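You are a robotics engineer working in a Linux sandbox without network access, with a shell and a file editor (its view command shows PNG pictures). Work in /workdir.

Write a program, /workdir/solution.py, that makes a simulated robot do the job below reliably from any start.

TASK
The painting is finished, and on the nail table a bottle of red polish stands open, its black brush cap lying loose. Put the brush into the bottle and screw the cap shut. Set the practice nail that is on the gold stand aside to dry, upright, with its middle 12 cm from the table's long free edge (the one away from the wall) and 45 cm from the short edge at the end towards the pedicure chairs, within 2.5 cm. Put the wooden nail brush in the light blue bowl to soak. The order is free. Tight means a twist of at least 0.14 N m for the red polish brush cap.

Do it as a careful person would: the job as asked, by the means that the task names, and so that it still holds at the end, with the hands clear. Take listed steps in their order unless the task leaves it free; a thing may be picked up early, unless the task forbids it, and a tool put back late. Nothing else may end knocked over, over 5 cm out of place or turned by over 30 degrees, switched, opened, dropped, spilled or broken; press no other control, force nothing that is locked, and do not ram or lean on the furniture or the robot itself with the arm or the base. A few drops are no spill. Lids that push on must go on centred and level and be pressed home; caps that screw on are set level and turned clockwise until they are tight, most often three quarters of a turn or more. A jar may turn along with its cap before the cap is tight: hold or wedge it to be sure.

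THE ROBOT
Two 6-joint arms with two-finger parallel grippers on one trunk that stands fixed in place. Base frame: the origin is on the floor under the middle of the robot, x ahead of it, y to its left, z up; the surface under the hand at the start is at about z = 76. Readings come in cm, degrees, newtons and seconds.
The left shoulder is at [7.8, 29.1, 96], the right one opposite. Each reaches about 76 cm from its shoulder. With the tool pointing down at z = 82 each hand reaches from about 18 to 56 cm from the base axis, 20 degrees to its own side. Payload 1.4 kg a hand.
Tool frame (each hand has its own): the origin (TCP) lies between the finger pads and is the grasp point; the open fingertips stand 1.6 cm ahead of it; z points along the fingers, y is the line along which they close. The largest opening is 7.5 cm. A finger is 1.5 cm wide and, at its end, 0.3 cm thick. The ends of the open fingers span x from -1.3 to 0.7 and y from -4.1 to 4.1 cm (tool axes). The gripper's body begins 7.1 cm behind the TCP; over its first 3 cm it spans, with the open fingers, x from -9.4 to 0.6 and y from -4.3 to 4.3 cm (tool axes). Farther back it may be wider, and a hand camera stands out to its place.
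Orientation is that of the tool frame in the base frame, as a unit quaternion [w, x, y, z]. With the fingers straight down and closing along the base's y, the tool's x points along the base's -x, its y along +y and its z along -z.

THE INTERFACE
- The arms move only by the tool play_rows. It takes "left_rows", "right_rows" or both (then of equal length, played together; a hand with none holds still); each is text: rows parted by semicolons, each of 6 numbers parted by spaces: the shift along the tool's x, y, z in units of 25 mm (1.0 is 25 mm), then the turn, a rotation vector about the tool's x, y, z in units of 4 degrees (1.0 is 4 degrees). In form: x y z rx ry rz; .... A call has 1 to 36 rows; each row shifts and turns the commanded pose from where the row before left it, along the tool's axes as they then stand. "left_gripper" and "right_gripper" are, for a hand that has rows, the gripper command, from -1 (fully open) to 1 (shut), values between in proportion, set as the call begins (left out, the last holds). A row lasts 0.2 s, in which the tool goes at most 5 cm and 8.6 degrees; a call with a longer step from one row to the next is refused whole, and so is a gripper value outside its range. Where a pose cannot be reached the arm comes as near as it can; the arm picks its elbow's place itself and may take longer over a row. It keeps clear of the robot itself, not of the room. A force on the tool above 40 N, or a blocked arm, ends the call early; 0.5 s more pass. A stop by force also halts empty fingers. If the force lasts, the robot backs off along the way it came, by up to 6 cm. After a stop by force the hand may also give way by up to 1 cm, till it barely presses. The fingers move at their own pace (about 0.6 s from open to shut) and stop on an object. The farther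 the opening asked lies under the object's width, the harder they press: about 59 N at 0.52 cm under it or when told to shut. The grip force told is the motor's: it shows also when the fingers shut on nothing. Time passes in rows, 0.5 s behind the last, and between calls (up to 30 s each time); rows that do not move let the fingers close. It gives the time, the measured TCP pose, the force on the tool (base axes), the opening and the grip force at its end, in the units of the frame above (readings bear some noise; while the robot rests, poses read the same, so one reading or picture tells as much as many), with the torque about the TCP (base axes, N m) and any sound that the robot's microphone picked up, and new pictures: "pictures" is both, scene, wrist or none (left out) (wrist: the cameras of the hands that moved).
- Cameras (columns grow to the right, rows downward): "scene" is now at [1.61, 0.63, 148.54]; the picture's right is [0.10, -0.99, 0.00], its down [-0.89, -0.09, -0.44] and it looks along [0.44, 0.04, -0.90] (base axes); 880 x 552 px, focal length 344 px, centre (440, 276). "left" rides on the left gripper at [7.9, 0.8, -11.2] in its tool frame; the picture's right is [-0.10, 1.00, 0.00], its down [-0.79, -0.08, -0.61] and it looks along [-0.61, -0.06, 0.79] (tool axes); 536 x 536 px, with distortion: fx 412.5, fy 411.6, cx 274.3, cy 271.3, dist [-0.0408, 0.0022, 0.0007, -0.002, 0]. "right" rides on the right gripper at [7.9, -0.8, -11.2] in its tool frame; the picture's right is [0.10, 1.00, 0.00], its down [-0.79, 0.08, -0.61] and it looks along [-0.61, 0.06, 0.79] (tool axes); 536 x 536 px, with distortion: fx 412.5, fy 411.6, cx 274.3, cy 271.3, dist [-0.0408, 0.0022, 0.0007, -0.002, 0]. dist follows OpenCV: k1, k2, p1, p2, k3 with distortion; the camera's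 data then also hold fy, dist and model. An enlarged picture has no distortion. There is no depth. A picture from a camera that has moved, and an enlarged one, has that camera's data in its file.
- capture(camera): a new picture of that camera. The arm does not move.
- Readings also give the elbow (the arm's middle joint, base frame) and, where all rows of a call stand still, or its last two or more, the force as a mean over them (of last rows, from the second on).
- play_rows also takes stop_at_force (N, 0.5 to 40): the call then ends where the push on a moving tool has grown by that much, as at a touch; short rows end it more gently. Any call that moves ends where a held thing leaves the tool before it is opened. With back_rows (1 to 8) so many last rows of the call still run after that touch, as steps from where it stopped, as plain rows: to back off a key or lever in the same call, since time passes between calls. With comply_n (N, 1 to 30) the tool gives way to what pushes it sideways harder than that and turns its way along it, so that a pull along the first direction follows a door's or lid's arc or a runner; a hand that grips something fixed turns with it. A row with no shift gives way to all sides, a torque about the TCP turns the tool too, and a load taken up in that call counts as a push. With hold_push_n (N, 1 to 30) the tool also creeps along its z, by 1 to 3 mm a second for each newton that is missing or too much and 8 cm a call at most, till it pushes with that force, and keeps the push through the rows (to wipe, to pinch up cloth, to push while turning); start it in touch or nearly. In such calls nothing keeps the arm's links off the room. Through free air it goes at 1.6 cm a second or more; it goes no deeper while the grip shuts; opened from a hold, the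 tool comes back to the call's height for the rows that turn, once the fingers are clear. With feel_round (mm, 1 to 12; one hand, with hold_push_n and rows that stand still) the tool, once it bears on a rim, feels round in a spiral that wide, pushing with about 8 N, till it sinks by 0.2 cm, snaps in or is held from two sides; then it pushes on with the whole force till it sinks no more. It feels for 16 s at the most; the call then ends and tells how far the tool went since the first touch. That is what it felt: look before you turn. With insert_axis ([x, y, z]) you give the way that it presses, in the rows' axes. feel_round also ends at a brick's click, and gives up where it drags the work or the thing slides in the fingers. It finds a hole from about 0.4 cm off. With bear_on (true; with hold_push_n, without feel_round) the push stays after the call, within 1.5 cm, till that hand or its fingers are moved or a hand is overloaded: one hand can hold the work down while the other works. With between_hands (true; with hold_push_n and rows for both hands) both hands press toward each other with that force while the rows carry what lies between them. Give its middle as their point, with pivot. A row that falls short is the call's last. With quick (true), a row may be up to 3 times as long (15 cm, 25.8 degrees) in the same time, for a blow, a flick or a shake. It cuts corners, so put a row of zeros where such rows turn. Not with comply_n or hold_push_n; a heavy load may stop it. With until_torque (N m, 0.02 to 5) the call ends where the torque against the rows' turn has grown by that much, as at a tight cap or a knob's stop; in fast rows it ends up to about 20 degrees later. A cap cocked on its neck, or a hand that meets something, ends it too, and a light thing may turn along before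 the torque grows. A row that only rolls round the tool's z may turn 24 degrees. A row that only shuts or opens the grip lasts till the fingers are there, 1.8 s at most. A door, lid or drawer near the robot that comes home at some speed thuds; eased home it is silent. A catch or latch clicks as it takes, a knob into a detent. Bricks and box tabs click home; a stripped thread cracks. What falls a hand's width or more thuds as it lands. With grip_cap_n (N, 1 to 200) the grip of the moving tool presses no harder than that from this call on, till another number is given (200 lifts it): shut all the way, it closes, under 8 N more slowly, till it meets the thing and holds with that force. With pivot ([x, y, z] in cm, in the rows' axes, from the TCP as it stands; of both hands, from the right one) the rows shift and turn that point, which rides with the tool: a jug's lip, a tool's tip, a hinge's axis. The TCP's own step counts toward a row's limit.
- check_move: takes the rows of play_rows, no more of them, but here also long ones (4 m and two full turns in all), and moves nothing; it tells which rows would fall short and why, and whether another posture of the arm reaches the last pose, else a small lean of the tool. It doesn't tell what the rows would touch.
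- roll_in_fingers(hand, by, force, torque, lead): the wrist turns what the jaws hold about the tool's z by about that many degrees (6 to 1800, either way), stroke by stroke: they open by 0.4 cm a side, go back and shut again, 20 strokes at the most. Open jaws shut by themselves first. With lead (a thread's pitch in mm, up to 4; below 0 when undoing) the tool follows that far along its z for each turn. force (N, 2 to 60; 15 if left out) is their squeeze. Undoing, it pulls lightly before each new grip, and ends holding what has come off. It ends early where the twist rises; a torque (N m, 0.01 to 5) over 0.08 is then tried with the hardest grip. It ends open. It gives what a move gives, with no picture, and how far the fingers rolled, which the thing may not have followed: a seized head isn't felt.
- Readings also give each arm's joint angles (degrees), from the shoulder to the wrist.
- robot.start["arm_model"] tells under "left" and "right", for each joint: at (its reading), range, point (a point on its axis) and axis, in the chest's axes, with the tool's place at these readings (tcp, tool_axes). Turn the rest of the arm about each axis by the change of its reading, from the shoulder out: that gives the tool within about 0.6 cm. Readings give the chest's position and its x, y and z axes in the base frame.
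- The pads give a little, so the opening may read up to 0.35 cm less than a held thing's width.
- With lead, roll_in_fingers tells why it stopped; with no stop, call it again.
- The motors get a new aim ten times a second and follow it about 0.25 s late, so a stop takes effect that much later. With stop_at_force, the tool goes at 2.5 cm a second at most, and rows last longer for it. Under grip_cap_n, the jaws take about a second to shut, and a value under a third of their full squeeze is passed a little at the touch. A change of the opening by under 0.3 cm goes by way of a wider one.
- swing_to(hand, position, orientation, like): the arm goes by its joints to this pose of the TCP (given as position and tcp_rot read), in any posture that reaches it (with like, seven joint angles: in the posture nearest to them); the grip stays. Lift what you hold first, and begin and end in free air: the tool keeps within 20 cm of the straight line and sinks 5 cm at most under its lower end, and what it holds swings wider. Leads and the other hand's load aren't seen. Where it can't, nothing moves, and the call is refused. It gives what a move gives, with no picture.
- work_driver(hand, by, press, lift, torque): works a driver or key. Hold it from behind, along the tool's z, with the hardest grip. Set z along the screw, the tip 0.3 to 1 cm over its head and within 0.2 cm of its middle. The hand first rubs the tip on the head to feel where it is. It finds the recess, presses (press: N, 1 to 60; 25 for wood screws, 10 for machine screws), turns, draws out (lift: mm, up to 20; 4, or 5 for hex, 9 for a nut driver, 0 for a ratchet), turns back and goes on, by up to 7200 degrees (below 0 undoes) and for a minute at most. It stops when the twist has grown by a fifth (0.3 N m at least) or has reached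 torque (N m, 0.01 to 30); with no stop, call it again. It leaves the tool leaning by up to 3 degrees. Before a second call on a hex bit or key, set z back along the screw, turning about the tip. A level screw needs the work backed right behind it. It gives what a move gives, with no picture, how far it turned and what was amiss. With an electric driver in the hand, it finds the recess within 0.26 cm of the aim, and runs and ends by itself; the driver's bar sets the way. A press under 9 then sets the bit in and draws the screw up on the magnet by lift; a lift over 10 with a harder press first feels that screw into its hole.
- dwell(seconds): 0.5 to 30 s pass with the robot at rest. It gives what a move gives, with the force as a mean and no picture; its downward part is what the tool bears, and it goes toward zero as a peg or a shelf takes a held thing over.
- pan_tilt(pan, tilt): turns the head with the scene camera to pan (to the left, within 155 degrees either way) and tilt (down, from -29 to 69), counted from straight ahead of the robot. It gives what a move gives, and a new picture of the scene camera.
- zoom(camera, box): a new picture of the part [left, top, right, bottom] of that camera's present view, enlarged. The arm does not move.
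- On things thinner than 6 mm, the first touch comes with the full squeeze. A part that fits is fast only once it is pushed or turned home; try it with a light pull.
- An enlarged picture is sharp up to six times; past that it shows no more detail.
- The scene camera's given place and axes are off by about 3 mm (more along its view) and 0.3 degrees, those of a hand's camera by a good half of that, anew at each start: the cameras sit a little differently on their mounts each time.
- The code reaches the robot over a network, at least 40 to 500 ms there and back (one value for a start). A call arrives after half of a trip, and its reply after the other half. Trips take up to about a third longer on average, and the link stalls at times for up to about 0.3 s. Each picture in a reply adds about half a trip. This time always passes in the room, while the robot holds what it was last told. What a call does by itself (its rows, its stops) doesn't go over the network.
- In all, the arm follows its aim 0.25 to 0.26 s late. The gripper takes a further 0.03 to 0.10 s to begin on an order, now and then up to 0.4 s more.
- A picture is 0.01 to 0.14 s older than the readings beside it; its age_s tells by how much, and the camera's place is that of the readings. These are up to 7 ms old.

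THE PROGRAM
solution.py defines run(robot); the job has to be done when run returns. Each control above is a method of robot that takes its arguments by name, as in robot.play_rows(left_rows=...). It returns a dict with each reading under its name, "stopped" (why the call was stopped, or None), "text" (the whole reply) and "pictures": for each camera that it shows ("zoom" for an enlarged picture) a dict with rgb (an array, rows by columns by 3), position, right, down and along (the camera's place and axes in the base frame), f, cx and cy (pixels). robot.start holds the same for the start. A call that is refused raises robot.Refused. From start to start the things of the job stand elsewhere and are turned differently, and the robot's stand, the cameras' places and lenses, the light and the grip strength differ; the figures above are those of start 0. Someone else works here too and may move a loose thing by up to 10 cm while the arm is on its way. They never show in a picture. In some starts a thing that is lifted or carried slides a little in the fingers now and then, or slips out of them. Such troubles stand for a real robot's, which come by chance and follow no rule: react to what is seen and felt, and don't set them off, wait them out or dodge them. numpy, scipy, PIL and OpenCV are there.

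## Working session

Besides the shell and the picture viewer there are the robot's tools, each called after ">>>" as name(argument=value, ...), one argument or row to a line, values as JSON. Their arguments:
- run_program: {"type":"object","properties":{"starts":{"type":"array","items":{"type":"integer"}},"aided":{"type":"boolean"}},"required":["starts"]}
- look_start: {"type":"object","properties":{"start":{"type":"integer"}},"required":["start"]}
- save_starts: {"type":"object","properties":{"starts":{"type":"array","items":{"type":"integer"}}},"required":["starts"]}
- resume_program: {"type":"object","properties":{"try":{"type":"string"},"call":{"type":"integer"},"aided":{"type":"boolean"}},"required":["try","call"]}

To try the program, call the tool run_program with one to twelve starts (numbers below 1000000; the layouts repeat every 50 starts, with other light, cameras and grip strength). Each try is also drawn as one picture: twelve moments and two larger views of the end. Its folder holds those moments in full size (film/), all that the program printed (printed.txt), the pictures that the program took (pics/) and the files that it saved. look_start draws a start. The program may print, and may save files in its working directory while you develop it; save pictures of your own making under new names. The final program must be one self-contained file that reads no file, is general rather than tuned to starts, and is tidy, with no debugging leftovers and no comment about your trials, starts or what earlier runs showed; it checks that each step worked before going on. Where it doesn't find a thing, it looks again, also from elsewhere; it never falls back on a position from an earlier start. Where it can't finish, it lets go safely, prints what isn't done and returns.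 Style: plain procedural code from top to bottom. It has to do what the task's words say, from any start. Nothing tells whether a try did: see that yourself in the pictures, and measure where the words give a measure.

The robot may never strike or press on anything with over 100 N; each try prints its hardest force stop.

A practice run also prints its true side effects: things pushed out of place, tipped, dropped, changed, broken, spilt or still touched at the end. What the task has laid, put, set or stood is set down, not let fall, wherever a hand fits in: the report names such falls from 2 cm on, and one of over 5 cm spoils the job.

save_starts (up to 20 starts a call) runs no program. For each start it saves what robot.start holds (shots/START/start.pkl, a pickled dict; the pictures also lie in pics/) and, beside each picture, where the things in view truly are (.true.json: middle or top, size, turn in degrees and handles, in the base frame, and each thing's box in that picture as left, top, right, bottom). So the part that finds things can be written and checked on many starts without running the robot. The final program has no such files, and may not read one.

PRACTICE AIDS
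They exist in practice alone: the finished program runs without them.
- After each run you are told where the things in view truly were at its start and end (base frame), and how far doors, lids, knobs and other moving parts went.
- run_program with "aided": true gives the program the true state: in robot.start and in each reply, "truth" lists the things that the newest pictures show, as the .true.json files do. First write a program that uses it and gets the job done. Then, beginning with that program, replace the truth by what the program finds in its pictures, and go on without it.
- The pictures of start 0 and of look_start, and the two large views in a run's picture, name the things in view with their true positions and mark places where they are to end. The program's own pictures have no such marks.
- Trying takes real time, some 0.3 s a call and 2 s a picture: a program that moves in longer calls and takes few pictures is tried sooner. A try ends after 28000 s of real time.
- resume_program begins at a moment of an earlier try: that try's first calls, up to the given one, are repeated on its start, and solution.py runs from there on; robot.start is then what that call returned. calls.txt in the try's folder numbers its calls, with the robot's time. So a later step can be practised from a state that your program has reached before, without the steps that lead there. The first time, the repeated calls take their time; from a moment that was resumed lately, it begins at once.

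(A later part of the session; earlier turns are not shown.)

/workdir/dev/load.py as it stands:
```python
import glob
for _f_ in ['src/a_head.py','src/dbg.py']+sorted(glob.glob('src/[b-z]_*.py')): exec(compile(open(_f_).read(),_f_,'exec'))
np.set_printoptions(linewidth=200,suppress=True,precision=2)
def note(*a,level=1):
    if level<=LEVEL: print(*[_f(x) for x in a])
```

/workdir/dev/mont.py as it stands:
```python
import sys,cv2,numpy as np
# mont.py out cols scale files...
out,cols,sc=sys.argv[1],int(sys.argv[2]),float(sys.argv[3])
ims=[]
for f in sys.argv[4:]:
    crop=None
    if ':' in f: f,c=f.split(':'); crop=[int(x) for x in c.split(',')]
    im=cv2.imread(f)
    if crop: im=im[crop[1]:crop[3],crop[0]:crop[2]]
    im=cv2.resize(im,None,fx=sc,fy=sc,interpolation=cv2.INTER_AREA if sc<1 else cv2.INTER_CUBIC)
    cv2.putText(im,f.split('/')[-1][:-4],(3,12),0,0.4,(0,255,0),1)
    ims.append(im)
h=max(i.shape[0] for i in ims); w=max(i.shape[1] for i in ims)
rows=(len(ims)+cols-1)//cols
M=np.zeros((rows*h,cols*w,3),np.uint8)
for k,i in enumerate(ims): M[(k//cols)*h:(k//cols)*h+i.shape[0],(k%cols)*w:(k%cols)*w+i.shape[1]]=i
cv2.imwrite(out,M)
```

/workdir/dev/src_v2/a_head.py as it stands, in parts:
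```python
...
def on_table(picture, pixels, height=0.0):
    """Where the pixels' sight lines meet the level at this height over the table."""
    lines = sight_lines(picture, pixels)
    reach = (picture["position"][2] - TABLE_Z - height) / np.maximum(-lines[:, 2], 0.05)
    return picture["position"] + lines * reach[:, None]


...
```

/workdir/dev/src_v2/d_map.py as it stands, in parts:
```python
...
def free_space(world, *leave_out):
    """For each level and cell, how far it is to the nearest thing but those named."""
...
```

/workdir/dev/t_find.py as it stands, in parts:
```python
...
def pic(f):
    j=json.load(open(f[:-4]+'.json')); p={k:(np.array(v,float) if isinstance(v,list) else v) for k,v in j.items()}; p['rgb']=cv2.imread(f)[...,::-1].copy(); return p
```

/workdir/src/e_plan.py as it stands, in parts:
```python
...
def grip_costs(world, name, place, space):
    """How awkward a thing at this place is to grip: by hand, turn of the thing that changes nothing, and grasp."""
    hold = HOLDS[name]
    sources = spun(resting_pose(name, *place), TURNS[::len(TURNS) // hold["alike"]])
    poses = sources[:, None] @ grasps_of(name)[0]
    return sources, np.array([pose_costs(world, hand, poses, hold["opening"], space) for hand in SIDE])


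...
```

```bash
cd /workdir; cat src/z_run.py src/dbg.py; grep -n "" runs/049_start1020/log.txt | grep -v " look " | cut -c1-220 | sed -n 1,130p
```

```text
# ---------------------------------------------------------------- the whole job

MOST_STAGES, MOST_SETBACKS = 45, 9  # in all, and in one job
JOBS = {
    "screwing the red polish shut": (polish_shut, shut_polish),
    "putting the nail brush in the bowl": (brush_soaks, soak_brush),
    "setting the practice nail aside": (nail_dries, dry_nail),
}


def new_world(robot):
    world = {"robot": robot, "reply": robot.start, "spots": np.zeros((0, 5)), "tints": {}, "table": None,
             "things": {}, "clutter": np.zeros(MAP_SHAPE), "eased": set(), "doubted": [],
             "holder": None, "seated": False, "turned": 0, "tight": False, "home": None}
    for hand in SIDE:
        joints = read_joints(world, hand)
        count = error_basis(hand, joints).shape[1]
        world[hand] = {"aim": joints, "drag": np.zeros(6), "sag": np.zeros(6), "stick": JOINT_STICK,
                       "faults": np.zeros(count), "doubt": np.eye(count), "load": None, "stopped": False,
                       "mishaps": []}
    return world


def run(robot):
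    world = new_world(robot)
    setbacks = dict.fromkeys([*JOBS, "looking round"], 0)
    undone = list(JOBS)
    for stage in itertools.count():
        job = "looking round"
        if setbacks[job] > MOST_SETBACKS:
            break
        try:
            let_go(world)
            if world["table"] is None:
                find_table(world)
            survey(world)
            for hand in SIDE:
                if not world[hand]["faults"].any():
                    look_from_hand(world, hand)
            save_world(world)  # DEBUG
            undone = [name for name, (done, _) in JOBS.items() if not done(world)]
            job = min(undone, key=lambda name: setbacks[name] // 2, default=None)
            if job is None or setbacks[job] > MOST_SETBACKS or stage >= MOST_STAGES:
                break
            JOBS[job][1](world)
        except (RuntimeError, ValueError, robot.Refused) as setback:
            note("SETBACK", world["reply"]["time_s"], setback)  # DEBUG
            print("Setback in %s: %s." % (job, setback))
            setbacks[job] += 1
            for hand in SIDE:
                world[hand]["mishaps"].append(true_pose(world, hand))
    note("END", truth_of(world, "scene", "bottle", "cap"))  # DEBUG
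    print("Not done: %s." % "; ".join(undone) if undone else "All three jobs are done.")import pickle, time
LEVEL = 1
def _f(a):
    if isinstance(a, np.ndarray): return np.array2string(a, precision=2, suppress_small=True, max_line_width=300, separator=' ').replace('  ', ' ').replace('  ', ' ').replace('[ ', '[').replace(' ]', ']')
    if isinstance(a, (float, np.floating)): return '%.2f' % a
    return str(a)
def note(*a, level=1):
    with open('log.txt' if level <= LEVEL else 'more.txt', 'a') as f: f.write(' '.join(_f(x) for x in a) + '\n')
    if level <= LEVEL: note(*a, level=9)
def _slim(o):
    if isinstance(o, dict): return {k: _slim(v) for k, v in o.items() if k != 'robot' and not (isinstance(v, np.ndarray) and v.dtype == np.float32 and v.ndim == 2)}
    if isinstance(o, tuple): return tuple(_slim(v) for v in o)
    if isinstance(o, np.ndarray) and o.dtype == np.float32: return o.astype(np.float16)
    return o
def keep(name, obj):
    pickle.dump(_slim(obj), open(name + '.pkl', 'wb'))
def trace(world, hand, touching, path):
    with open('trace.txt', 'a') as f: f.write(' '.join('%.3f' % v for v in [SIDE[hand], touching, bool(world[hand].get('load')), abs(path[-1] - path[0]).max(), *read_joints(world, hand), *world[hand]['aim'], *world[hand]['drag']]) + '\n')
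def save_world(world):
    keep('world%03d' % world['reply']['time_s'], world)
NM={'bottle':'red polish','cap':'red polish brush cap','stand':'practice nail on the gold stand','brush':'nail brush','bowl':'soak bowl'}
def truth_of(world, hand, *names):
    if 'truth' not in world['robot'].start: return None
    t = {x['name']: x for x in world['robot'].capture(camera=hand).get('truth', [])}
    return [(*t[NM[n]]['centre'], t[NM[n]]['yaw'], t[NM[n]]['tilt']) if NM[n] in t else None for n in names]
def state(world, h, tag, start):
    r = world['reply']; p = true_pose(world, h); o = truth_of(world, h, 'bottle', 'cap')
    rel = wrap(o[1][3] - o[0][3]) if o and None not in o else None
    tilt = np.degrees((p[:3, :3] @ start[:3, :3].T)[:2, 2])
    note(' ', tag, origin(p) - origin(start), tilt.round(1), np.array(r[h + '_contact_force']), r[h + '_ft_torque'][2], 'w', r[h + '_grip_width'], o and o[0], o and o[1] and o[1][2], 'rel', rel, level=2); world['rel'] = (rel, o and o[0], o and o[1] and o[1][2])


def miss_of(world, hand, pose):
    o = truth_of(world, hand, 'cap', 'bottle')
    if not o or None in o: return o
    d = np.array(o[0][:3]) - o[1][:3]
    return 'true depth %.2f side %.2f z %.1f tilts %s %s' % (d @ heading(bearing(pose[:3, 2])), d[:2] @ pose[:2, 1], o[0][2], o[0][4], o[1][4])
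1:survey | pink bottle [41.8 -41.8] [1.33] | coral bottle [41.1 -51.] [1.45] | bottle [40.4 -23.9] [1.16 1.27] | cap [24.7 -38.6] [1.36 1.29] | stand [21.9 -47.2] [1.09] | brush [57.2 -20.3] [1.56] | bowl [5.6 -49.8] [1.
2:look left 5 5 23.21 [-0.27 1.32 -0.07 0.74 2.46 0.95] [-0.27 1.32 -0.07 0.74 2.46 0.95]
3:look left 12 12 88.13 [-0.19 0.57 -0.48 0.56 0.09 -0.48] [0.1 1.87 -1.05 2.23 2.19 -0.22]
4:look left 7 6 39.84 [-0.13 -0.26 0.29 -0.05 -0.32 0.14] [-0.32 1.06 -0.04 0.68 2.39 0.87]
5:look right 29 22 146.83 [-0.62 -0.3 0.26 -0.72 -4.28 -2.25] [-0.62 -0.3 0.26 -0.72 -4.28 -2.25]
6:look right 14 14 108.53 [0.09 0.78 -0.56 -0.25 -0.51 -0.55] [-0.5 0.21 -0.03 0.61 -4.91 -2.52]
7:look right 7 6 39.91 [-0.26 0.33 0.37 -0.42 0.09 0.05] [-0.72 0.37 0.82 1.34 -3.98 -1.77]
8:look right 14 10 76.10 [-0. 0.17 -0.22 0.15 0.58 0.2] [-0.43 -0.3 0.12 -1.37 -3.67 -2.2]
9:plan cap inf 7.81 [inf 1.96] [1.58 1.58]
10: relay right [0. 0. 0. 0.] [30. -30. 77.19] 3.60
11:look right 7 7 54.10 [-0.03 -0. 0.1 0.1 -0.03 -0.13] [-0.46 -0.17 0.11 -0.37 -4.62 -2.43]
12:look right 4 4 30.05 [-0.01 0.06 0.06 -0.01 0.01 0.02] [-0.35 -0.11 0.1 -0.38 -4.59 -2.38]
13:  again cap [0.03 -0.1 1.32] [1.03 1.36]
14: grip cap 2.07 [0.03 0.05 0.09] [0.8, 0.8, 5.5]
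15:  travel right 2.00 2.00
16:look right 7 7 54.17 [-0.12 -0.08 0.12 -0.18 -0.21 -0.08] [-0.14 0.11 0.42 -0.2 -4.24 -2.41]
17: down [0.11 0.07 0.49]
18:look right 13 11 79.35 [-0.25 0.01 -0.35 0.68 -0.22 -0.04] [-1.78 -1.05 -0.29 -2.96 -2.2 -2.39]
19:look left 7 7 48.97 [0.07 0.02 -0.04 -0.02 -0.05 0.12] [-0.24 1.41 -0.11 0.82 2.48 0.84]
20:look left 12 12 90.71 [-0.05 0.05 0.07 0.08 -0.02 -0.15] [0.06 1.91 -0.96 2.31 2.23 -0.23]
21:look left 7 6 42.85 [-0.04 -0.06 0. 0.06 -0.03 -0.05] [-0.35 1.04 -0.05 0.69 2.39 0.8]
22:survey | cap [30.3 -30.] [1.23 1.36] | stand [80.4 -30.7] [0.76] missing []
23: direct cap right [180. -33. 0. 0.] 3.63
24:look right 12 12 95.75 [-0.19 0.03 -0.01 -0.01 0.04 -0.14] [-0.84 0.79 -0.29 2.3 -5.28 -2.36]
25:look right 8 8 64.73 [-0.02 -0.04 0.03 -0.02 -0. 0.02] [-0.77 0.75 -0.25 2.31 -5.26 -2.34]
26:  again cap [0.05 -0.04 -0.12] [1.43 1.34]
27: grip cap 2.06 [0.05 -0.13 0.19] [-1.6, 0.5, 5.1]
28:look right 5 5 39.48 [-0.01 0.09 0.02 0. 0.01 0.09] [-0.76 0.83 -0.26 2.27 -5.31 -2.24]
29: in hand [-0.22 0.06 0.16 -0.19 -1.7 0.28] [0.59 0.91] tilt 94.27 None
30:  travel right 2.00 3.90
31:look right 6 6 41.58 [-0.06 -0.14 0.05 -0.47 0.47 0.15] [-0.96 0.98 0.52 3.54 -4.4 -1.35]
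32:look right 6 6 47.46 [-0. -0. -0.01 -0.05 -0.02 0.05] [-0.97 0.98 0.54 3.52 -4.4 -1.29]
33: in hand [0.14 0.08 0.16 0.03 2.06 -0.19] [0.58 0.92] tilt 1.92 None
34:look right 5 5 41.83 [-0.01 -0.01 -0. -0. -0.01 0.02] [-0.98 0.97 0.53 3.52 -4.41 -1.27]
35: sight [0.07 0.01 0.01] [0.62] [-4.71 3.6 8.38]
36:  dab 0 [0. 0.] [0.05 0.06 4.16] [0.08 0.11 2.9] None
37: entered [0.1 0.03 0.06]
38:look right 2 2 13.24 [0.05 0.04 0.06 -0.01 -0.01 0.02] [-0.96 0.83 0.8 3.18 -4.64 -1.1]
39: sight [0.04 -0. -0.01] [0.69] [-0.72 0.62 7.43]
40:  dab 0 [0. 0.] [-0.15 -0.05 0.67] [0.4 0.05 0.52] None
41: entered [0.05 -0.18 0.05]
42:look right 2 2 13.37 [0.02 0.06 0. -0.05 0.04 0.03] [-0.96 0.88 0.78 3.14 -4.61 -1.09]
43: sight [-0.12 -0.19 -0.07] [0.67] [-0.64 0.62 7.41]
44:  dab 0 [0. 0.] [0.08 0.07 1.04] [0.43 -0.04 0.52] None
45:  dab 4 [-0.15 0.15] [-0.14 0.11 0.98] [-0.14 0.1 -0.02] None
46: pushed [0.44 -0.11 0.86] None
47:look right 14 12 89.67 [-0.07 0. -0.08 0.14 0. -0.07] [-1.78 -1.05 -0.29 -2.94 -2.26 -2.44]
48:look left 7 7 49.75 [0.01 -0. -0.01 -0.02 0.02 0.05] [-0.25 1.4 -0.11 0.84 2.52 0.76]
49:look left 12 12 92.06 [-0.04 -0.04 0. 0.06 -0.06 -0.13] [0.04 1.85 -0.97 2.33 2.2 -0.27]
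50:look left 7 6 43.09 [-0.03 0.01 0.01 0.06 -0.01 -0.01] [-0.36 1.05 -0.05 0.72 2.39 0.84]
51:survey | capped bottle [40.6 -23.9] [1.14 2.19] | stand [75.2 -5.1] [0.52] missing ['bottle', 'cap']
52:screwing 7.84 [40.64 -23.93 76.] right 280.00 310.00 270.00
53:look right 13 13 102.45 [-0.01 -0.06 -0.09 -0.05 -0.28 -0.06] [-0.6 -0.16 -0.16 -0.96 -3.17 -1.83]
54:look right 9 9 72.40 [-0.06 0.05 0.02 0.02 -0.01 0.05] [-0.63 -0.08 -0.14 -0.97 -3.15 -1.76]
55:  again capped bottle [-0.03 0.06 -15.75] [0.74 2.01]
56: grip capped bottle 3.17 [0.02 0.01 -0.2] [1.0, -0.9, 0.7]
57:look left 2 2 9.70 [0.28 -0.38 0.28 -0.12 -0.22 -0.04] [-0.08 1.41 -1.59 1.76 2.22 -1.43]
58: sight [0.12 -0.03 0.17] [0.7] [-3. 3.78 8.98]
59: firm 375.00 [0.04 0.24 0.28 0.25 0.26 0.44 0.66] None None
60:look right 8 7 53.92 [-0.05 -0.02 -0.03 0.14 -0.05 -0.01] [-1.81 -1.07 -0.29 -2.87 -2.3 -2.38]
61:look left 3 3 18.18 [0.05 0.03 0.01 -0.03 -0.01 0.09] [-0.21 1.43 -0.13 0.79 2.47 0.8]
62:look left 13 13 101.11 [-0. 0.01 -0.01 0.02 -0. -0.06] [0.08 1.87 -0.99 2.31 2.22 -0.27]
63:look left 2 2 14.83 [-0.01 0. -0.01 0.01 0.01 -0.01] [-0.34 1.05 -0.05 0.68 2.41 0.86]
64:look right 24 20 162.62 [0.02 0. 0.04 -0.01 0.03 0.07] [-0.57 -0.23 0.14 -0.81 -4.3 -2.24]
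65:look right 16 16 131.44 [-0.03 -0.03 -0.05 -0.13 -0.15 -0.11] [-0.48 0.2 -0.05 0.39 -4.82 -2.49]
66:look right 7 6 44.19 [-0.01 0.07 0.02 -0.15 0.01 0.14] [-0.73 0.34 0.83 1.25 -3.91 -1.83]
67:look right 16 10 75.89 [0.01 0.13 -0. 0.09 0.04 0.11] [-0.46 -0.28 0.1 -1.39 -3.84 -2.19]
68:survey | capped bottle [40.8 -23.5] [1.12 2.19] missing ['stand']
69: direct brush right [-15. 28. 0. 0.] 8.52
70:look right 6 5 26.77 [-0.67 -0.26 -0.27 -0.42 -0.03 -0.06] [-1.1 -0.05 0.25 0.81 -2.93 -2.04]
71:look right 2 2 8.47 [0.15 -0.04 0.12 0.06 -0.07 -0.18] [-0.73 -0.02 0.4 0.91 -2.97 -2.22]
72:  again brush [0.01 -0.03 1.13] [1.56]
73: grip brush 3.55 [-0.12 0.07 -0.45] [-3.7, -0.1, 0.6]
74:  travel right 7.50 7.50
75:STOP right stopped in row 9 (right hand): the held thing left the tool; the commanded pose is now the measured one [] [6.8 60.1 43.4 65.5 66.3 -58.2]
76:SETBACK 673.40 the right arm stopped short (stopped in row 9 (right hand): the held thing left the tool)
77:look right 19 16 123.26 [-0.01 0.01 -0.05 0.03 0.01 -0.03] [-1.77 -1.06 -0.36 -2.98 -2.28 -2.4]
78:look left 3 3 19.09 [0.06 0.01 0.01 -0.04 0.01 0.08] [-0.19 1.42 -0.13 0.75 2.5 0.79]
79:look left 14 14 107.48 [-0.03 0. -0.01 0.02 -0.04 -0.07] [0.04 1.86 -1. 2.3 2.21 -0.32]
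80:look left 2 2 14.86 [-0.03 -0.01 -0.02 0.01 0.03 -0.02] [-0.35 1.04 -0.06 0.7 2.41 0.86]
81:look right 21 20 162.43 [0.07 -0.04 0.01 0.03 0.01 0.11] [-0.58 -0.24 0.17 -0.76 -4.29 -2.2]
82:look right 13 13 105.52 [0.08 0. -0.11 -0.07 -0.2 -0.13] [-0.47 0.22 -0.07 0.4 -4.96 -2.49]
83:look right 5 5 37.63 [0.04 0.11 0.05 -0.04 -0.02 0.21] [-0.74 0.36 0.8 1.24 -4.01 -1.82]
84:look right 18 11 85.31 [0.02 0.17 -0. 0.03 0.18 0.11] [-0.46 -0.24 0.08 -1.37 -3.81 -2.18]
85:survey missing []
86: direct brush right [-15. 28. 0. 0.] 7.89
87:look right 9 7 48.46 [-0.01 -0.02 -0.04 -0.02 -0.23 -0.05] [-0.78 0.18 0.52 1.22 -3.25 -2.08]
88:look right 7 7 46.57 [-0.02 0.12 0.11 0.02 -0.08 0.15] [-0.72 0.3 0.62 1.23 -3.28 -1.93]
89:  again brush [0.03 -0.09 -0.39] [1.67]
90: grip brush 3.52 [0.01 0.08 -0.49] [-0.8, -0.2, 1.7]
91:  travel right 7.50 7.50
92:look right 5 4 24.19 [-0.08 -0.11 0.04 -0.07 -0.02 -0.12] [-2.12 -0.98 0.1 -2.3 -1.65 -2.14]
93: down [-0.01 0.02 -0.08]
94:look right 8 7 54.25 [0.02 0.02 -0.01 0.13 -0.01 0.07] [-1.75 -1.08 -0.31 -2.86 -2.38 -2.27]
95:survey | brush [5.7 -50.9] [1.2] | stand [65.5 -13.1] [0.57] missing []
96: direct stand right [0. 51. 0. 0.] 4.27
97:look right 3 2 14.54 [0.04 0.01 0.06 0.03 -0.06 -0.01] [-1.15 0.43 1.03 2.5 -3.18 -1.4]
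98:  again stand [-0.98 -0.55 -1.87] [0.39]
99: grip stand 0.54 [0.59 0.13 0.06] [0.0, -0.2, 1.6]
100:SETBACK 874.60 the fingers have not got hold of the stand
101:look right 8 7 54.49 [-0.04 -0.01 0.01 0.13 -0.01 0.] [-1.8 -1.1 -0.3 -2.84 -2.37 -2.34]
102:look left 3 3 18.70 [0.06 0.02 -0.01 -0.01 0. 0.08] [-0.18 1.43 -0.16 0.77 2.5 0.77]
103:look left 14 14 108.33 [-0.04 -0.01 -0.02 0.06 -0.03 -0.07] [0.04 1.85 -0.99 2.34 2.2 -0.3]
104:look left 2 2 14.94 [0.01 0. 0.01 -0. -0.02 -0.] [-0.34 1.04 -0.05 0.68 2.39 0.87]
105:look right 24 19 154.98 [0.06 -0.01 -0.03 0.07 0.02 0.12] [-0.57 -0.2 0.13 -0.72 -4.3 -2.18]
106:look right 18 18 146.84 [0.08 -0.02 -0.09 -0.05 -0.18 -0.16] [-0.47 0.21 -0.04 0.42 -4.94 -2.49]
107:look right 6 5 38.04 [0.03 0.06 0.04 -0.04 -0. 0.19] [-0.74 0.34 0.8 1.25 -4.05 -1.82]
108:look right 13 6 47.33 [0. 0.1 0.02 0.05 0.04 0.12] [-0.48 -0.3 0.1 -1.32 -3.89 -2.15]
109:survey missing ['stand']
110:SETBACK 968.40 the stand is not found
111:look right 8 7 54.42 [-0.06 0. -0. 0.07 0.02 0.02] [-1.83 -1.1 -0.31 -2.89 -2.36 -2.31]
112:survey | stand [66.5 -13.2] [0.52] missing []
113: direct stand right [0. 51. 0. 0.] 4.49
114:look right 4 2 14.67 [0.05 -0.01 0.05 0.02 -0.05 -0.03] [-1.11 0.29 1.03 2.21 -2.9 -1.5]
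115:look right 3 3 20.35 [-0.12 0.06 0.13 0.04 -0.15 0.08] [-1.18 0.35 1.12 2.23 -3.04 -1.42]
116:  again stand [-0.88 -0.51 2.11] [0.29]
117: grip stand 0.52 [0.59 0.05 0.21] [-2.1, -0.5, 1.9]
118:SETBACK 1032.10 the fingers have not got hold of the stand
119:look right 8 7 54.39 [-0.05 -0. 0.01 0.06 -0. 0.02] [-1.83 -1.1 -0.29 -2.89 -2.42 -2.3]
120:look left 4 4 27.56 [0.04 0.03 0.02 -0.03 0. 0.08] [-0.19 1.45 -0.14 0.77 2.5 0.77]
121:look left 14 14 108.18 [-0.04 -0.01 -0.03 0.04 -0.04 -0.07] [0.02 1.85 -1.01 2.33 2.19 -0.32]
122:look left 2 2 14.86 [-0.03 -0.03 -0.01 -0.01 0.02 -0.03] [-0.36 1.01 -0.07 0.68 2.41 0.87]
123:look right 24 19 154.70 [0.07 -0.03 -0. 0.04 0.01 0.08] [-0.55 -0.23 0.15 -0.77 -4.28 -2.2]
124:look right 17 17 139.50 [0.05 -0.02 -0.09 -0.06 -0.15 -0.17] [-0.47 0.21 -0.07 0.37 -4.91 -2.5]
125:look right 6 5 38.07 [0.04 0.09 0.02 -0.03 0.02 0.19] [-0.73 0.37 0.79 1.22 -4.04 -1.81]
126:look right 13 6 47.25 [-0.03 0.1 0.02 0.04 0.05 0.1] [-0.48 -0.27 0.1 -1.3 -3.9 -2.16]
127:survey missing ['stand']
128:SETBACK 1125.70 the stand is not found
129:look right 8 7 54.58 [-0.02 -0.04 0.02 0.05 -0.01 -0.01] [-1.81 -1.15 -0.3 -2.89 -2.43 -2.33]
130:look left 3 3 19.55 [0.06 0.02 0.01 -0.06 0.03 0.13] [-0.16 1.44 -0.14 0.74 2.53 0.82]
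```

View /workdir/runs/049_start1020/film.png

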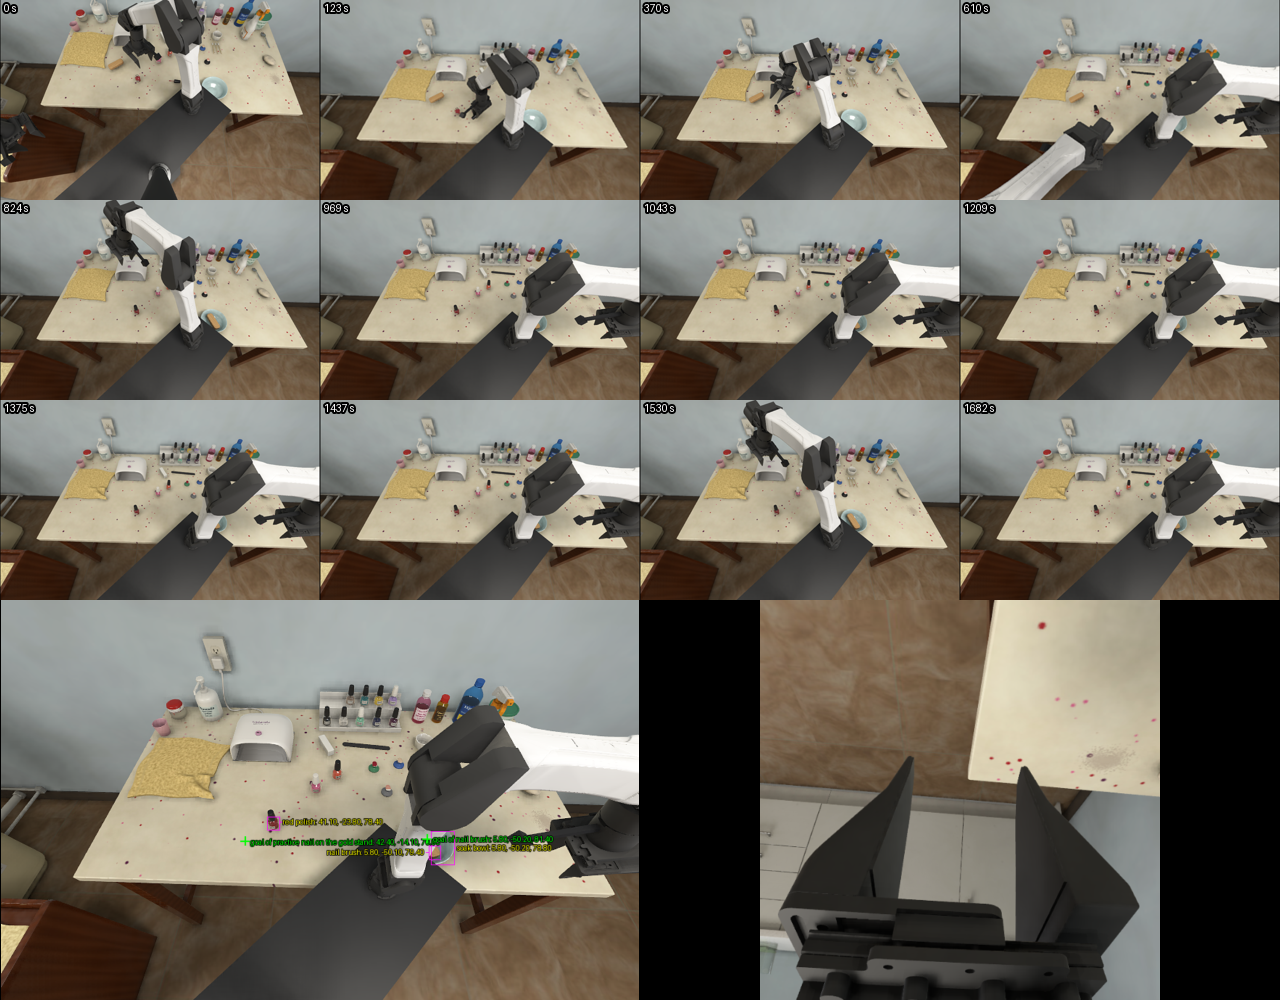

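```bash
cd /workdir; ls runs/049_start1020/film runs/049_start1020/pics | head -80; grep -n "" runs/049_start1020/calls.txt | cut -c1-110 | sed -n 1,90p
```

```text
runs/049_start1020/film:
00_0s.png
01_123s.png
02_370s.png
03_610s.png
04_824s.png
05_969s.png
06_1043s.png
07_1209s.png
08_1375s.png
09_1437s.png
10_1530s.png
11_1682s.png

runs/049_start1020/pics:
000_left.json
000_left.png
000_right.json
000_right.png
000_scene.json
000_scene.png
004_scene.json
004_scene.png
005_scene.json
005_scene.png
006_scene.json
006_scene.png
010_scene.json
010_scene.png
011_scene.json
011_scene.png
012_scene.json
012_scene.png
013_scene.json
013_scene.png
014_scene.json
014_scene.png
015_zoom.json
015_zoom.png
016_zoom.json
016_zoom.png
017_zoom.json
017_zoom.png
018_zoom.json
018_zoom.png
019_zoom.json
019_zoom.png
020_zoom.json
020_zoom.png
025_scene.json
025_scene.png
026_zoom.json
026_zoom.png
027_zoom.json
027_zoom.png
028_zoom.json
028_zoom.png
029_zoom.json
029_zoom.png
034_left.json
034_left.png
037_left.json
037_left.png
039_left.json
039_left.png
042_left.json
042_left.png
046_right.json
046_right.png
049_right.json
049_right.png
051_right.json
051_right.png
054_right.json
054_right.png
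060_scene.json
060_scene.png
061_right.json
061_right.png
063_scene.json
1:1 4.5 s play_rows
2:2 9.0 s play_rows
3:3 10.6 s pan_tilt
4:4 12.4 s pan_tilt
5:5 14.7 s pan_tilt
6:6 17.7 s play_rows
7:7 20.5 s play_rows
8:8 22.7 s pan_tilt
9:9 24.5 s pan_tilt
10:10 26.8 s pan_tilt
11:11 28.7 s pan_tilt
12:12 29.0 s capture
13:13 29.2 s zoom
14:14 29.5 s zoom
15:15 29.7 s zoom
16:16 30.0 s zoom
17:17 30.8 s zoom
18:18 31.1 s zoom
19:19 34.5 s play_rows
20:20 40.8 s play_rows
21:21 40.9 s capture
22:22 41.2 s zoom
23:23 41.4 s zoom
24:24 41.7 s zoom
25:25 41.9 s zoom
26:26 45.7 s play_rows
27:27 52.2 s play_rows
28:28 56.6 s play_rows
29:29 56.8 s capture
30:30 61.9 s play_rows
31:31 62.0 s capture
32:32 65.4 s play_rows
33:33 65.5 s capture
34:34 70.3 s play_rows
35:35 70.4 s capture
36:36 75.2 s play_rows
37:37 79.9 s play_rows
38:38 80.0 s capture
39:39 85.1 s play_rows
40:40 85.3 s capture
41:41 88.8 s play_rows
42:42 88.9 s capture
43:43 93.5 s play_rows
44:44 93.6 s capture
45:45 98.9 s play_rows
46:46 107.5 s play_rows
47:47 109.1 s play_rows
48:48 109.3 s capture
49:49 109.5 s capture
50:50 111.5 s play_rows
51:51 111.7 s capture
52:52 111.9 s capture
53:53 112.9 s play_rows
54:54 113.9 s play_rows
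55:55 115.2 s play_rows
56:56 117.2 s play_rows
57:57 123.3 s play_rows
58:58 123.4 s capture
59:59 123.7 s capture
60:60 124.6 s play_rows
61:61 126.3 s play_rows
62:62 127.9 s play_rows
63:63 129.8 s play_rows
64:64 135.7 s play_rows
65:65 135.8 s capture
66:66 136.1 s zoom
67:67 136.3 s zoom
68:68 136.6 s zoom
69:69 136.8 s zoom
70:70 137.8 s zoom
71:71 138.1 s zoom
72:72 141.6 s play_rows
73:73 147.9 s play_rows
74:74 148.1 s capture
75:75 148.4 s zoom
76:76 148.6 s zoom
77:77 148.9 s zoom
78:78 149.1 s zoom
79:79 152.9 s play_rows
80:80 159.6 s play_rows
81:81 166.1 s play_rows
82:82 166.2 s capture
83:83 172.9 s play_rows
84:84 176.9 s play_rows
85:85 177.0 s capture
86:86 182.0 s play_rows
87:87 182.2 s capture
88:88 185.9 s play_rows
89:89 186.0 s capture
90:90 190.7 s play_rows
```

```bash
cd /workdir; P=runs/049_start1020/pics; ls $P | grep png | sed -n 30,60p | tr '\n' ' '; python3 dev/mont.py pics/m1020.png 3 0.6 $P/025_scene.png $P/026_zoom.png $P/027_zoom.png $P/028_zoom.png $P/029_zoom.png $P/014_scene.png
```

```text
054_right.png 060_scene.png 061_right.png 063_scene.png 064_right.png 071_scene.png 072_right.png 079_scene.png 080_zoom.png 081_zoom.png 082_zoom.png 083_zoom.png 084_zoom.png 085_zoom.png 089_scene.png 090_zoom.png 091_zoom.png 092_zoom.png 093_zoom.png 098_right.png 102_left.png 105_left.png 107_left.png 109_left.png 116_scene.png 117_right.png 119_scene.png 120_right.png 126_right.png 127_zoom.png 130_scene.png 
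```

View /workdir/pics/m1020.png

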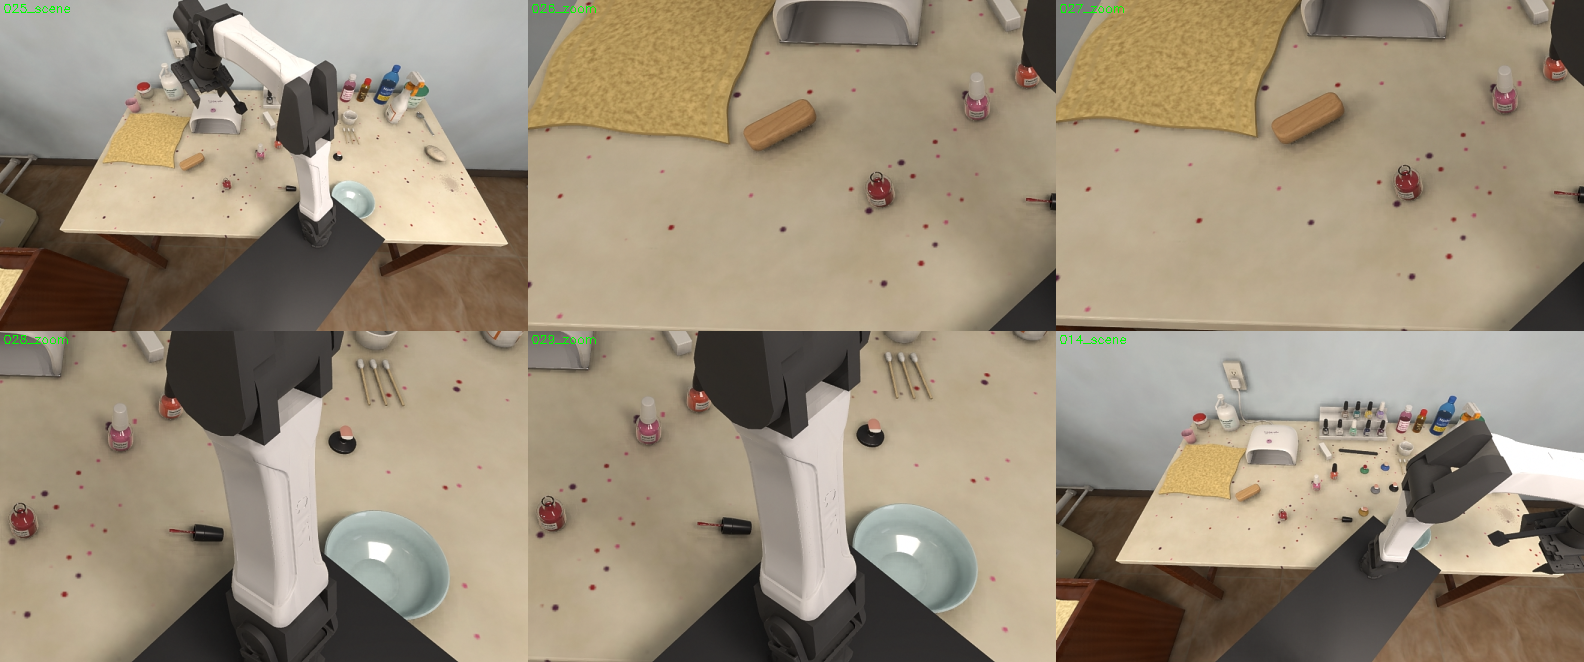

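```bash
cd /workdir; P=runs/049_start1020/pics; ls $P | grep "right.png" | tr '\n' ' '; python3 dev/mont.py pics/m1020b.png 3 0.6 $P/060_scene.png $P/071_scene.png $P/079_scene.png $P/082_zoom.png $P/092_zoom.png $P/098_right.png
```

```text
000_right.png 046_right.png 049_right.png 051_right.png 054_right.png 061_right.png 064_right.png 072_right.png 098_right.png 117_right.png 120_right.png 126_right.png 131_right.png 133_right.png 135_right.png 144_right.png 165_right.png 208_right.png 223_right.png 226_right.png 372_right.png 385_right.png 387_right.png 389_right.png 391_right.png 397_right.png 400_right.png 429_right.png 442_right.png 444_right.png 446_right.png 448_right.png 454_right.png 457_right.png 465_right.png 487_right.png 493_right.png 496_right.png 522_right.png 535_right.png 537_right.png 539_right.png 541_right.png 559_right.png 565_right.png 568_right.png 595_right.png 607_right.png 610_right.png 612_right.png 614_right.png 632_right.png 644_right.png 646_right.png 649_right.png 651_right.png 669_right.png 681_right.png 683_right.png 685_right.png 688_right.png 706_right.png 718_right.png 720_right.png 722_right.png 724_right.png 743_right.png 749_right.png 752_right.png 771_right.png 783_right.png 785_right.png 787_right.png 789_right.png 807_right.png 819_right.png 821_right.png 823_right.png 825_right.png 843_right.png 855_right.png 857_right.png 859_right.png 861_right.png 
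```

View /workdir/pics/m1020b.png

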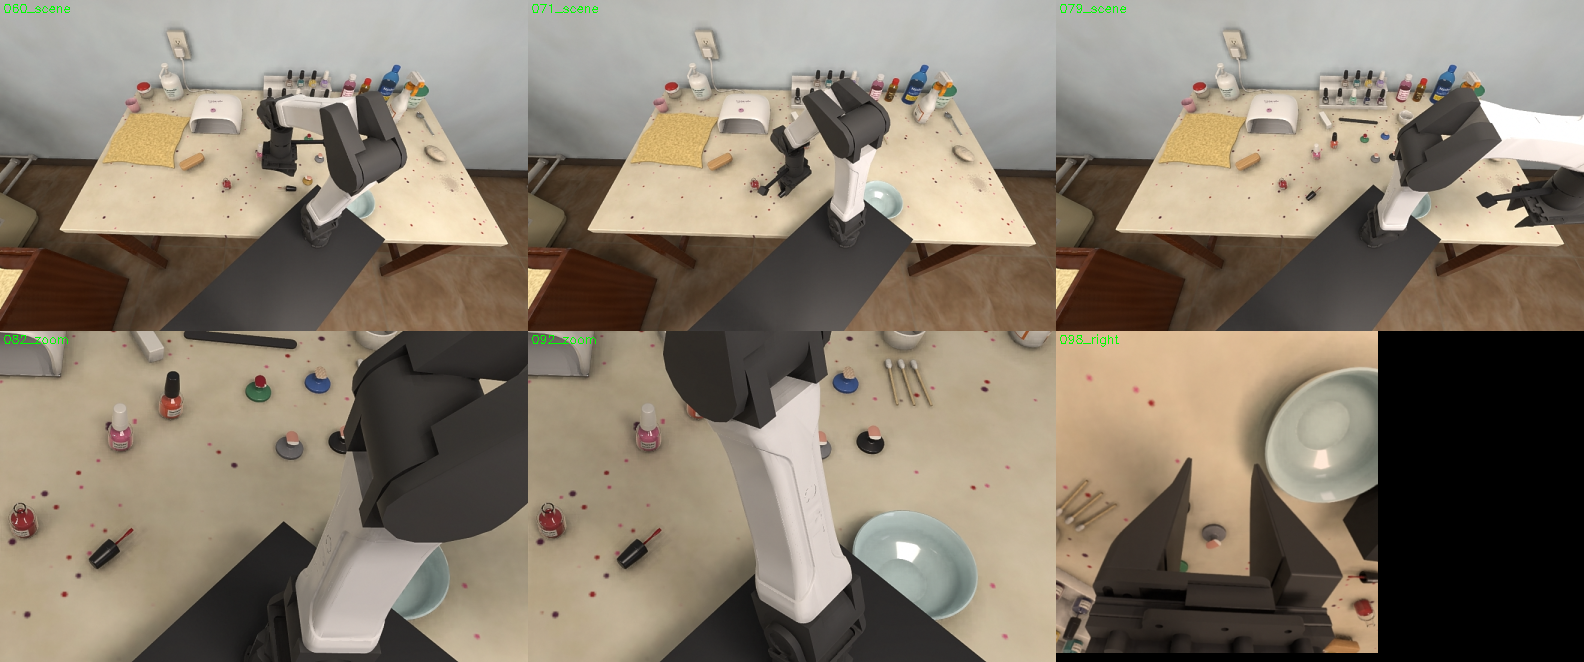

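```bash
cd /workdir; P=runs/049_start1020/pics; python3 dev/mont.py pics/m1020c.png 4 0.7 $P/046_right.png $P/061_right.png $P/072_right.png $P/117_right.png $P/385_right.png $P/387_right.png $P/389_right.png $P/391_right.png;  python3 dev/mont.py pics/m1020d.png 2 0.9 $P/063_scene.png $P/116_scene.png $P/130_scene.png $P/396_scene.png; ls $P | grep scene.png | tr '\n' ' '
```

```text
000_scene.png 004_scene.png 005_scene.png 006_scene.png 010_scene.png 011_scene.png 012_scene.png 013_scene.png 014_scene.png 025_scene.png 060_scene.png 063_scene.png 071_scene.png 079_scene.png 089_scene.png 116_scene.png 119_scene.png 130_scene.png 138_scene.png 191_scene.png 199_scene.png 222_scene.png 225_scene.png 233_scene.png 356_scene.png 364_scene.png 396_scene.png 399_scene.png 413_scene.png 421_scene.png 453_scene.png 456_scene.png 464_scene.png 471_scene.png 479_scene.png 492_scene.png 495_scene.png 506_scene.png 514_scene.png 543_scene.png 551_scene.png 564_scene.png 567_scene.png 579_scene.png 587_scene.png 616_scene.png 624_scene.png 653_scene.png 661_scene.png 690_scene.png 698_scene.png 727_scene.png 735_scene.png 748_scene.png 751_scene.png 755_scene.png 763_scene.png 791_scene.png 799_scene.png 827_scene.png 835_scene.png 
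```

View /workdir/pics/m1020c.png

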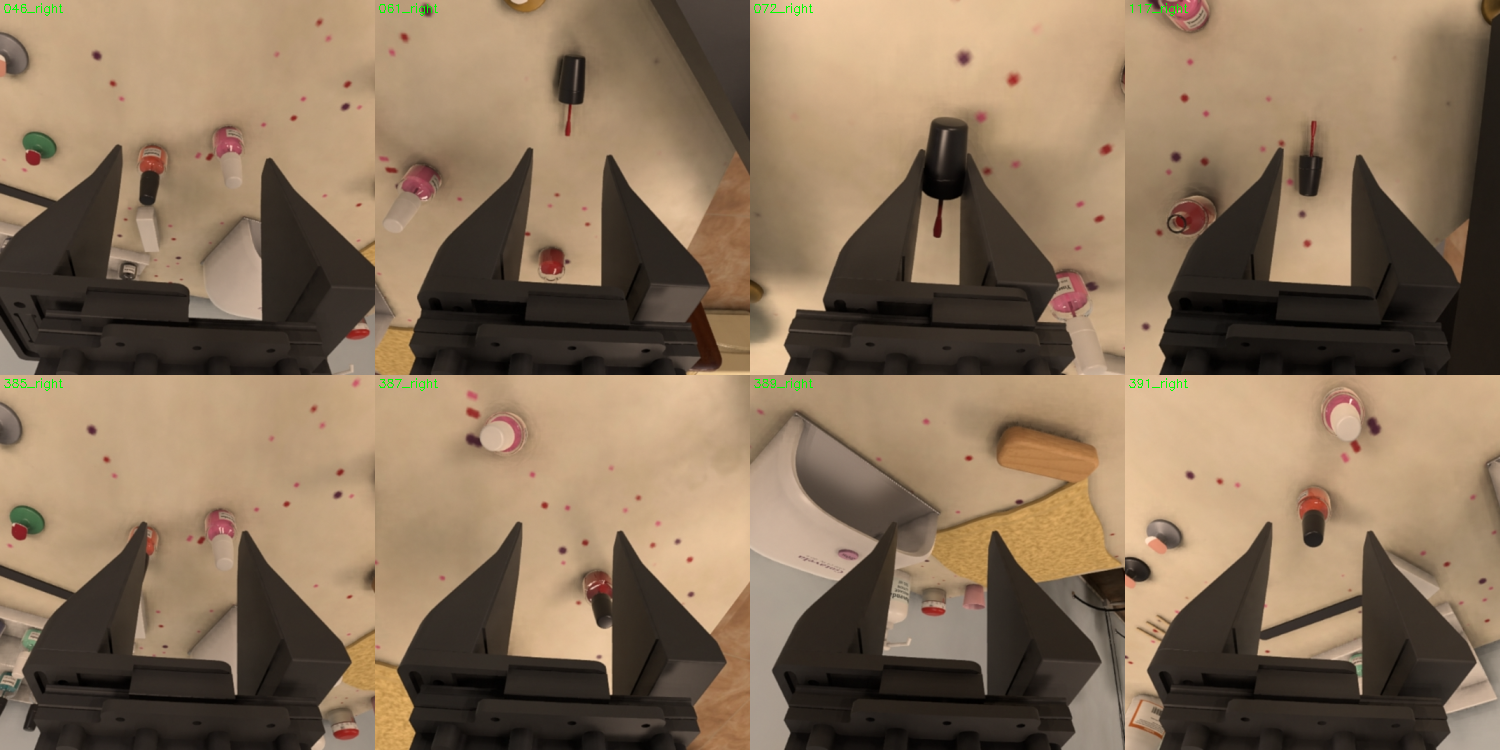

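View /workdir/pics/m1020d.png

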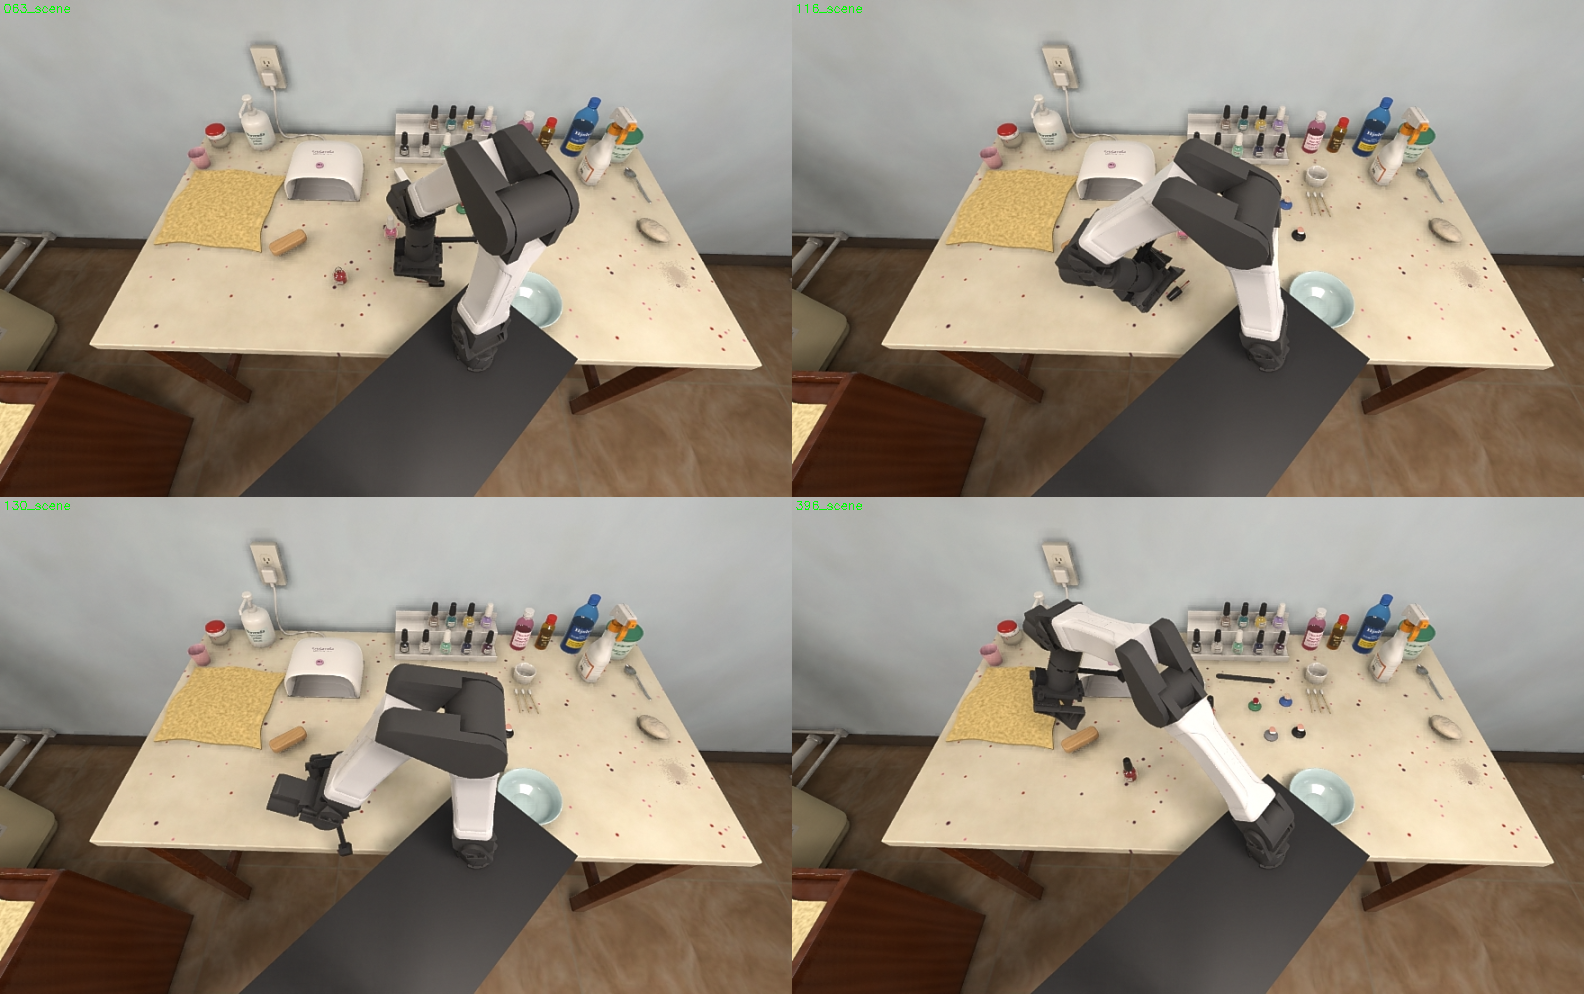

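```bash
cd /workdir; cat dev/t_find.py; cat > /tmp/a.py <<'E'
exec(open('dev/t_find.py').read())
import pickle
R='runs/049_start1020/'
w=pickle.load(open(R+'world195.pkl','rb'))
for f,px in (('117_right',(536,8)),('072_right',(-5,418))):
    p=pic(R+'pics/'+f+'.png')
    print(on_table(p,[px],0.4))
print(w['table'], w['things'])
for pl in ([15,-45,0],[14,-44,0],[17,-43,0],[18,-40,0],[18,-35,0],[13,-43,0],[15,-41,0],[16,-38,0]):
    w['things']['stand']=np.array(pl,float)
    s,c=grip_costs(w,'stand',w['things']['stand'],free_space(w,'stand'))
    print(pl,c.min((1,2)), np.unravel_index(c.argmin(),c.shape))
E
python3 /tmp/a.py
```

```text
exec(open('dev/load.py').read())
import sys,json
def pic(f):
    j=json.load(open(f[:-4]+'.json')); p={k:(np.array(v,float) if isinstance(v,list) else v) for k,v in j.items()}; p['rgb']=cv2.imread(f)[...,::-1].copy(); return p
[[ 11.91 -49.85  76.4 ]]
[[ 13.72 -48.1   76.4 ]]
{'corner': array([65.38, 26.28]), 'axes': array([[ 0.71, -0.71],
       [-0.71, -0.71]]), 'size': array([ 74.38, 121.9 ])} {'pink bottle': array([ 41.83, -41.79,  -5.15]), 'coral bottle': array([ 41.09, -50.96,  -3.6 ]), 'bottle': array([ 40.44, -23.89,  -7.03]), 'cap': array([ 30.27, -30.02, -89.64]), 'brush': array([ 57.14, -20.28,  81.66]), 'bowl': array([  5.57, -49.78,  -9.36]), 'stand': array([ 80.43, -30.73,  -2.27])}
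[15, -45, 0] [inf inf] (np.int64(0), np.int64(0), np.int64(0))
[14, -44, 0] [inf inf] (np.int64(0), np.int64(0), np.int64(0))
[17, -43, 0] [inf inf] (np.int64(0), np.int64(0), np.int64(0))
[18, -40, 0] [inf inf] (np.int64(0), np.int64(0), np.int64(0))
[18, -35, 0] [inf inf] (np.int64(0), np.int64(0), np.int64(0))
[13, -43, 0] [inf inf] (np.int64(0), np.int64(0), np.int64(0))
[15, -41, 0] [inf inf] (np.int64(0), np.int64(0), np.int64(0))
[16, -38, 0] [inf inf] (np.int64(0), np.int64(0), np.int64(0))
```

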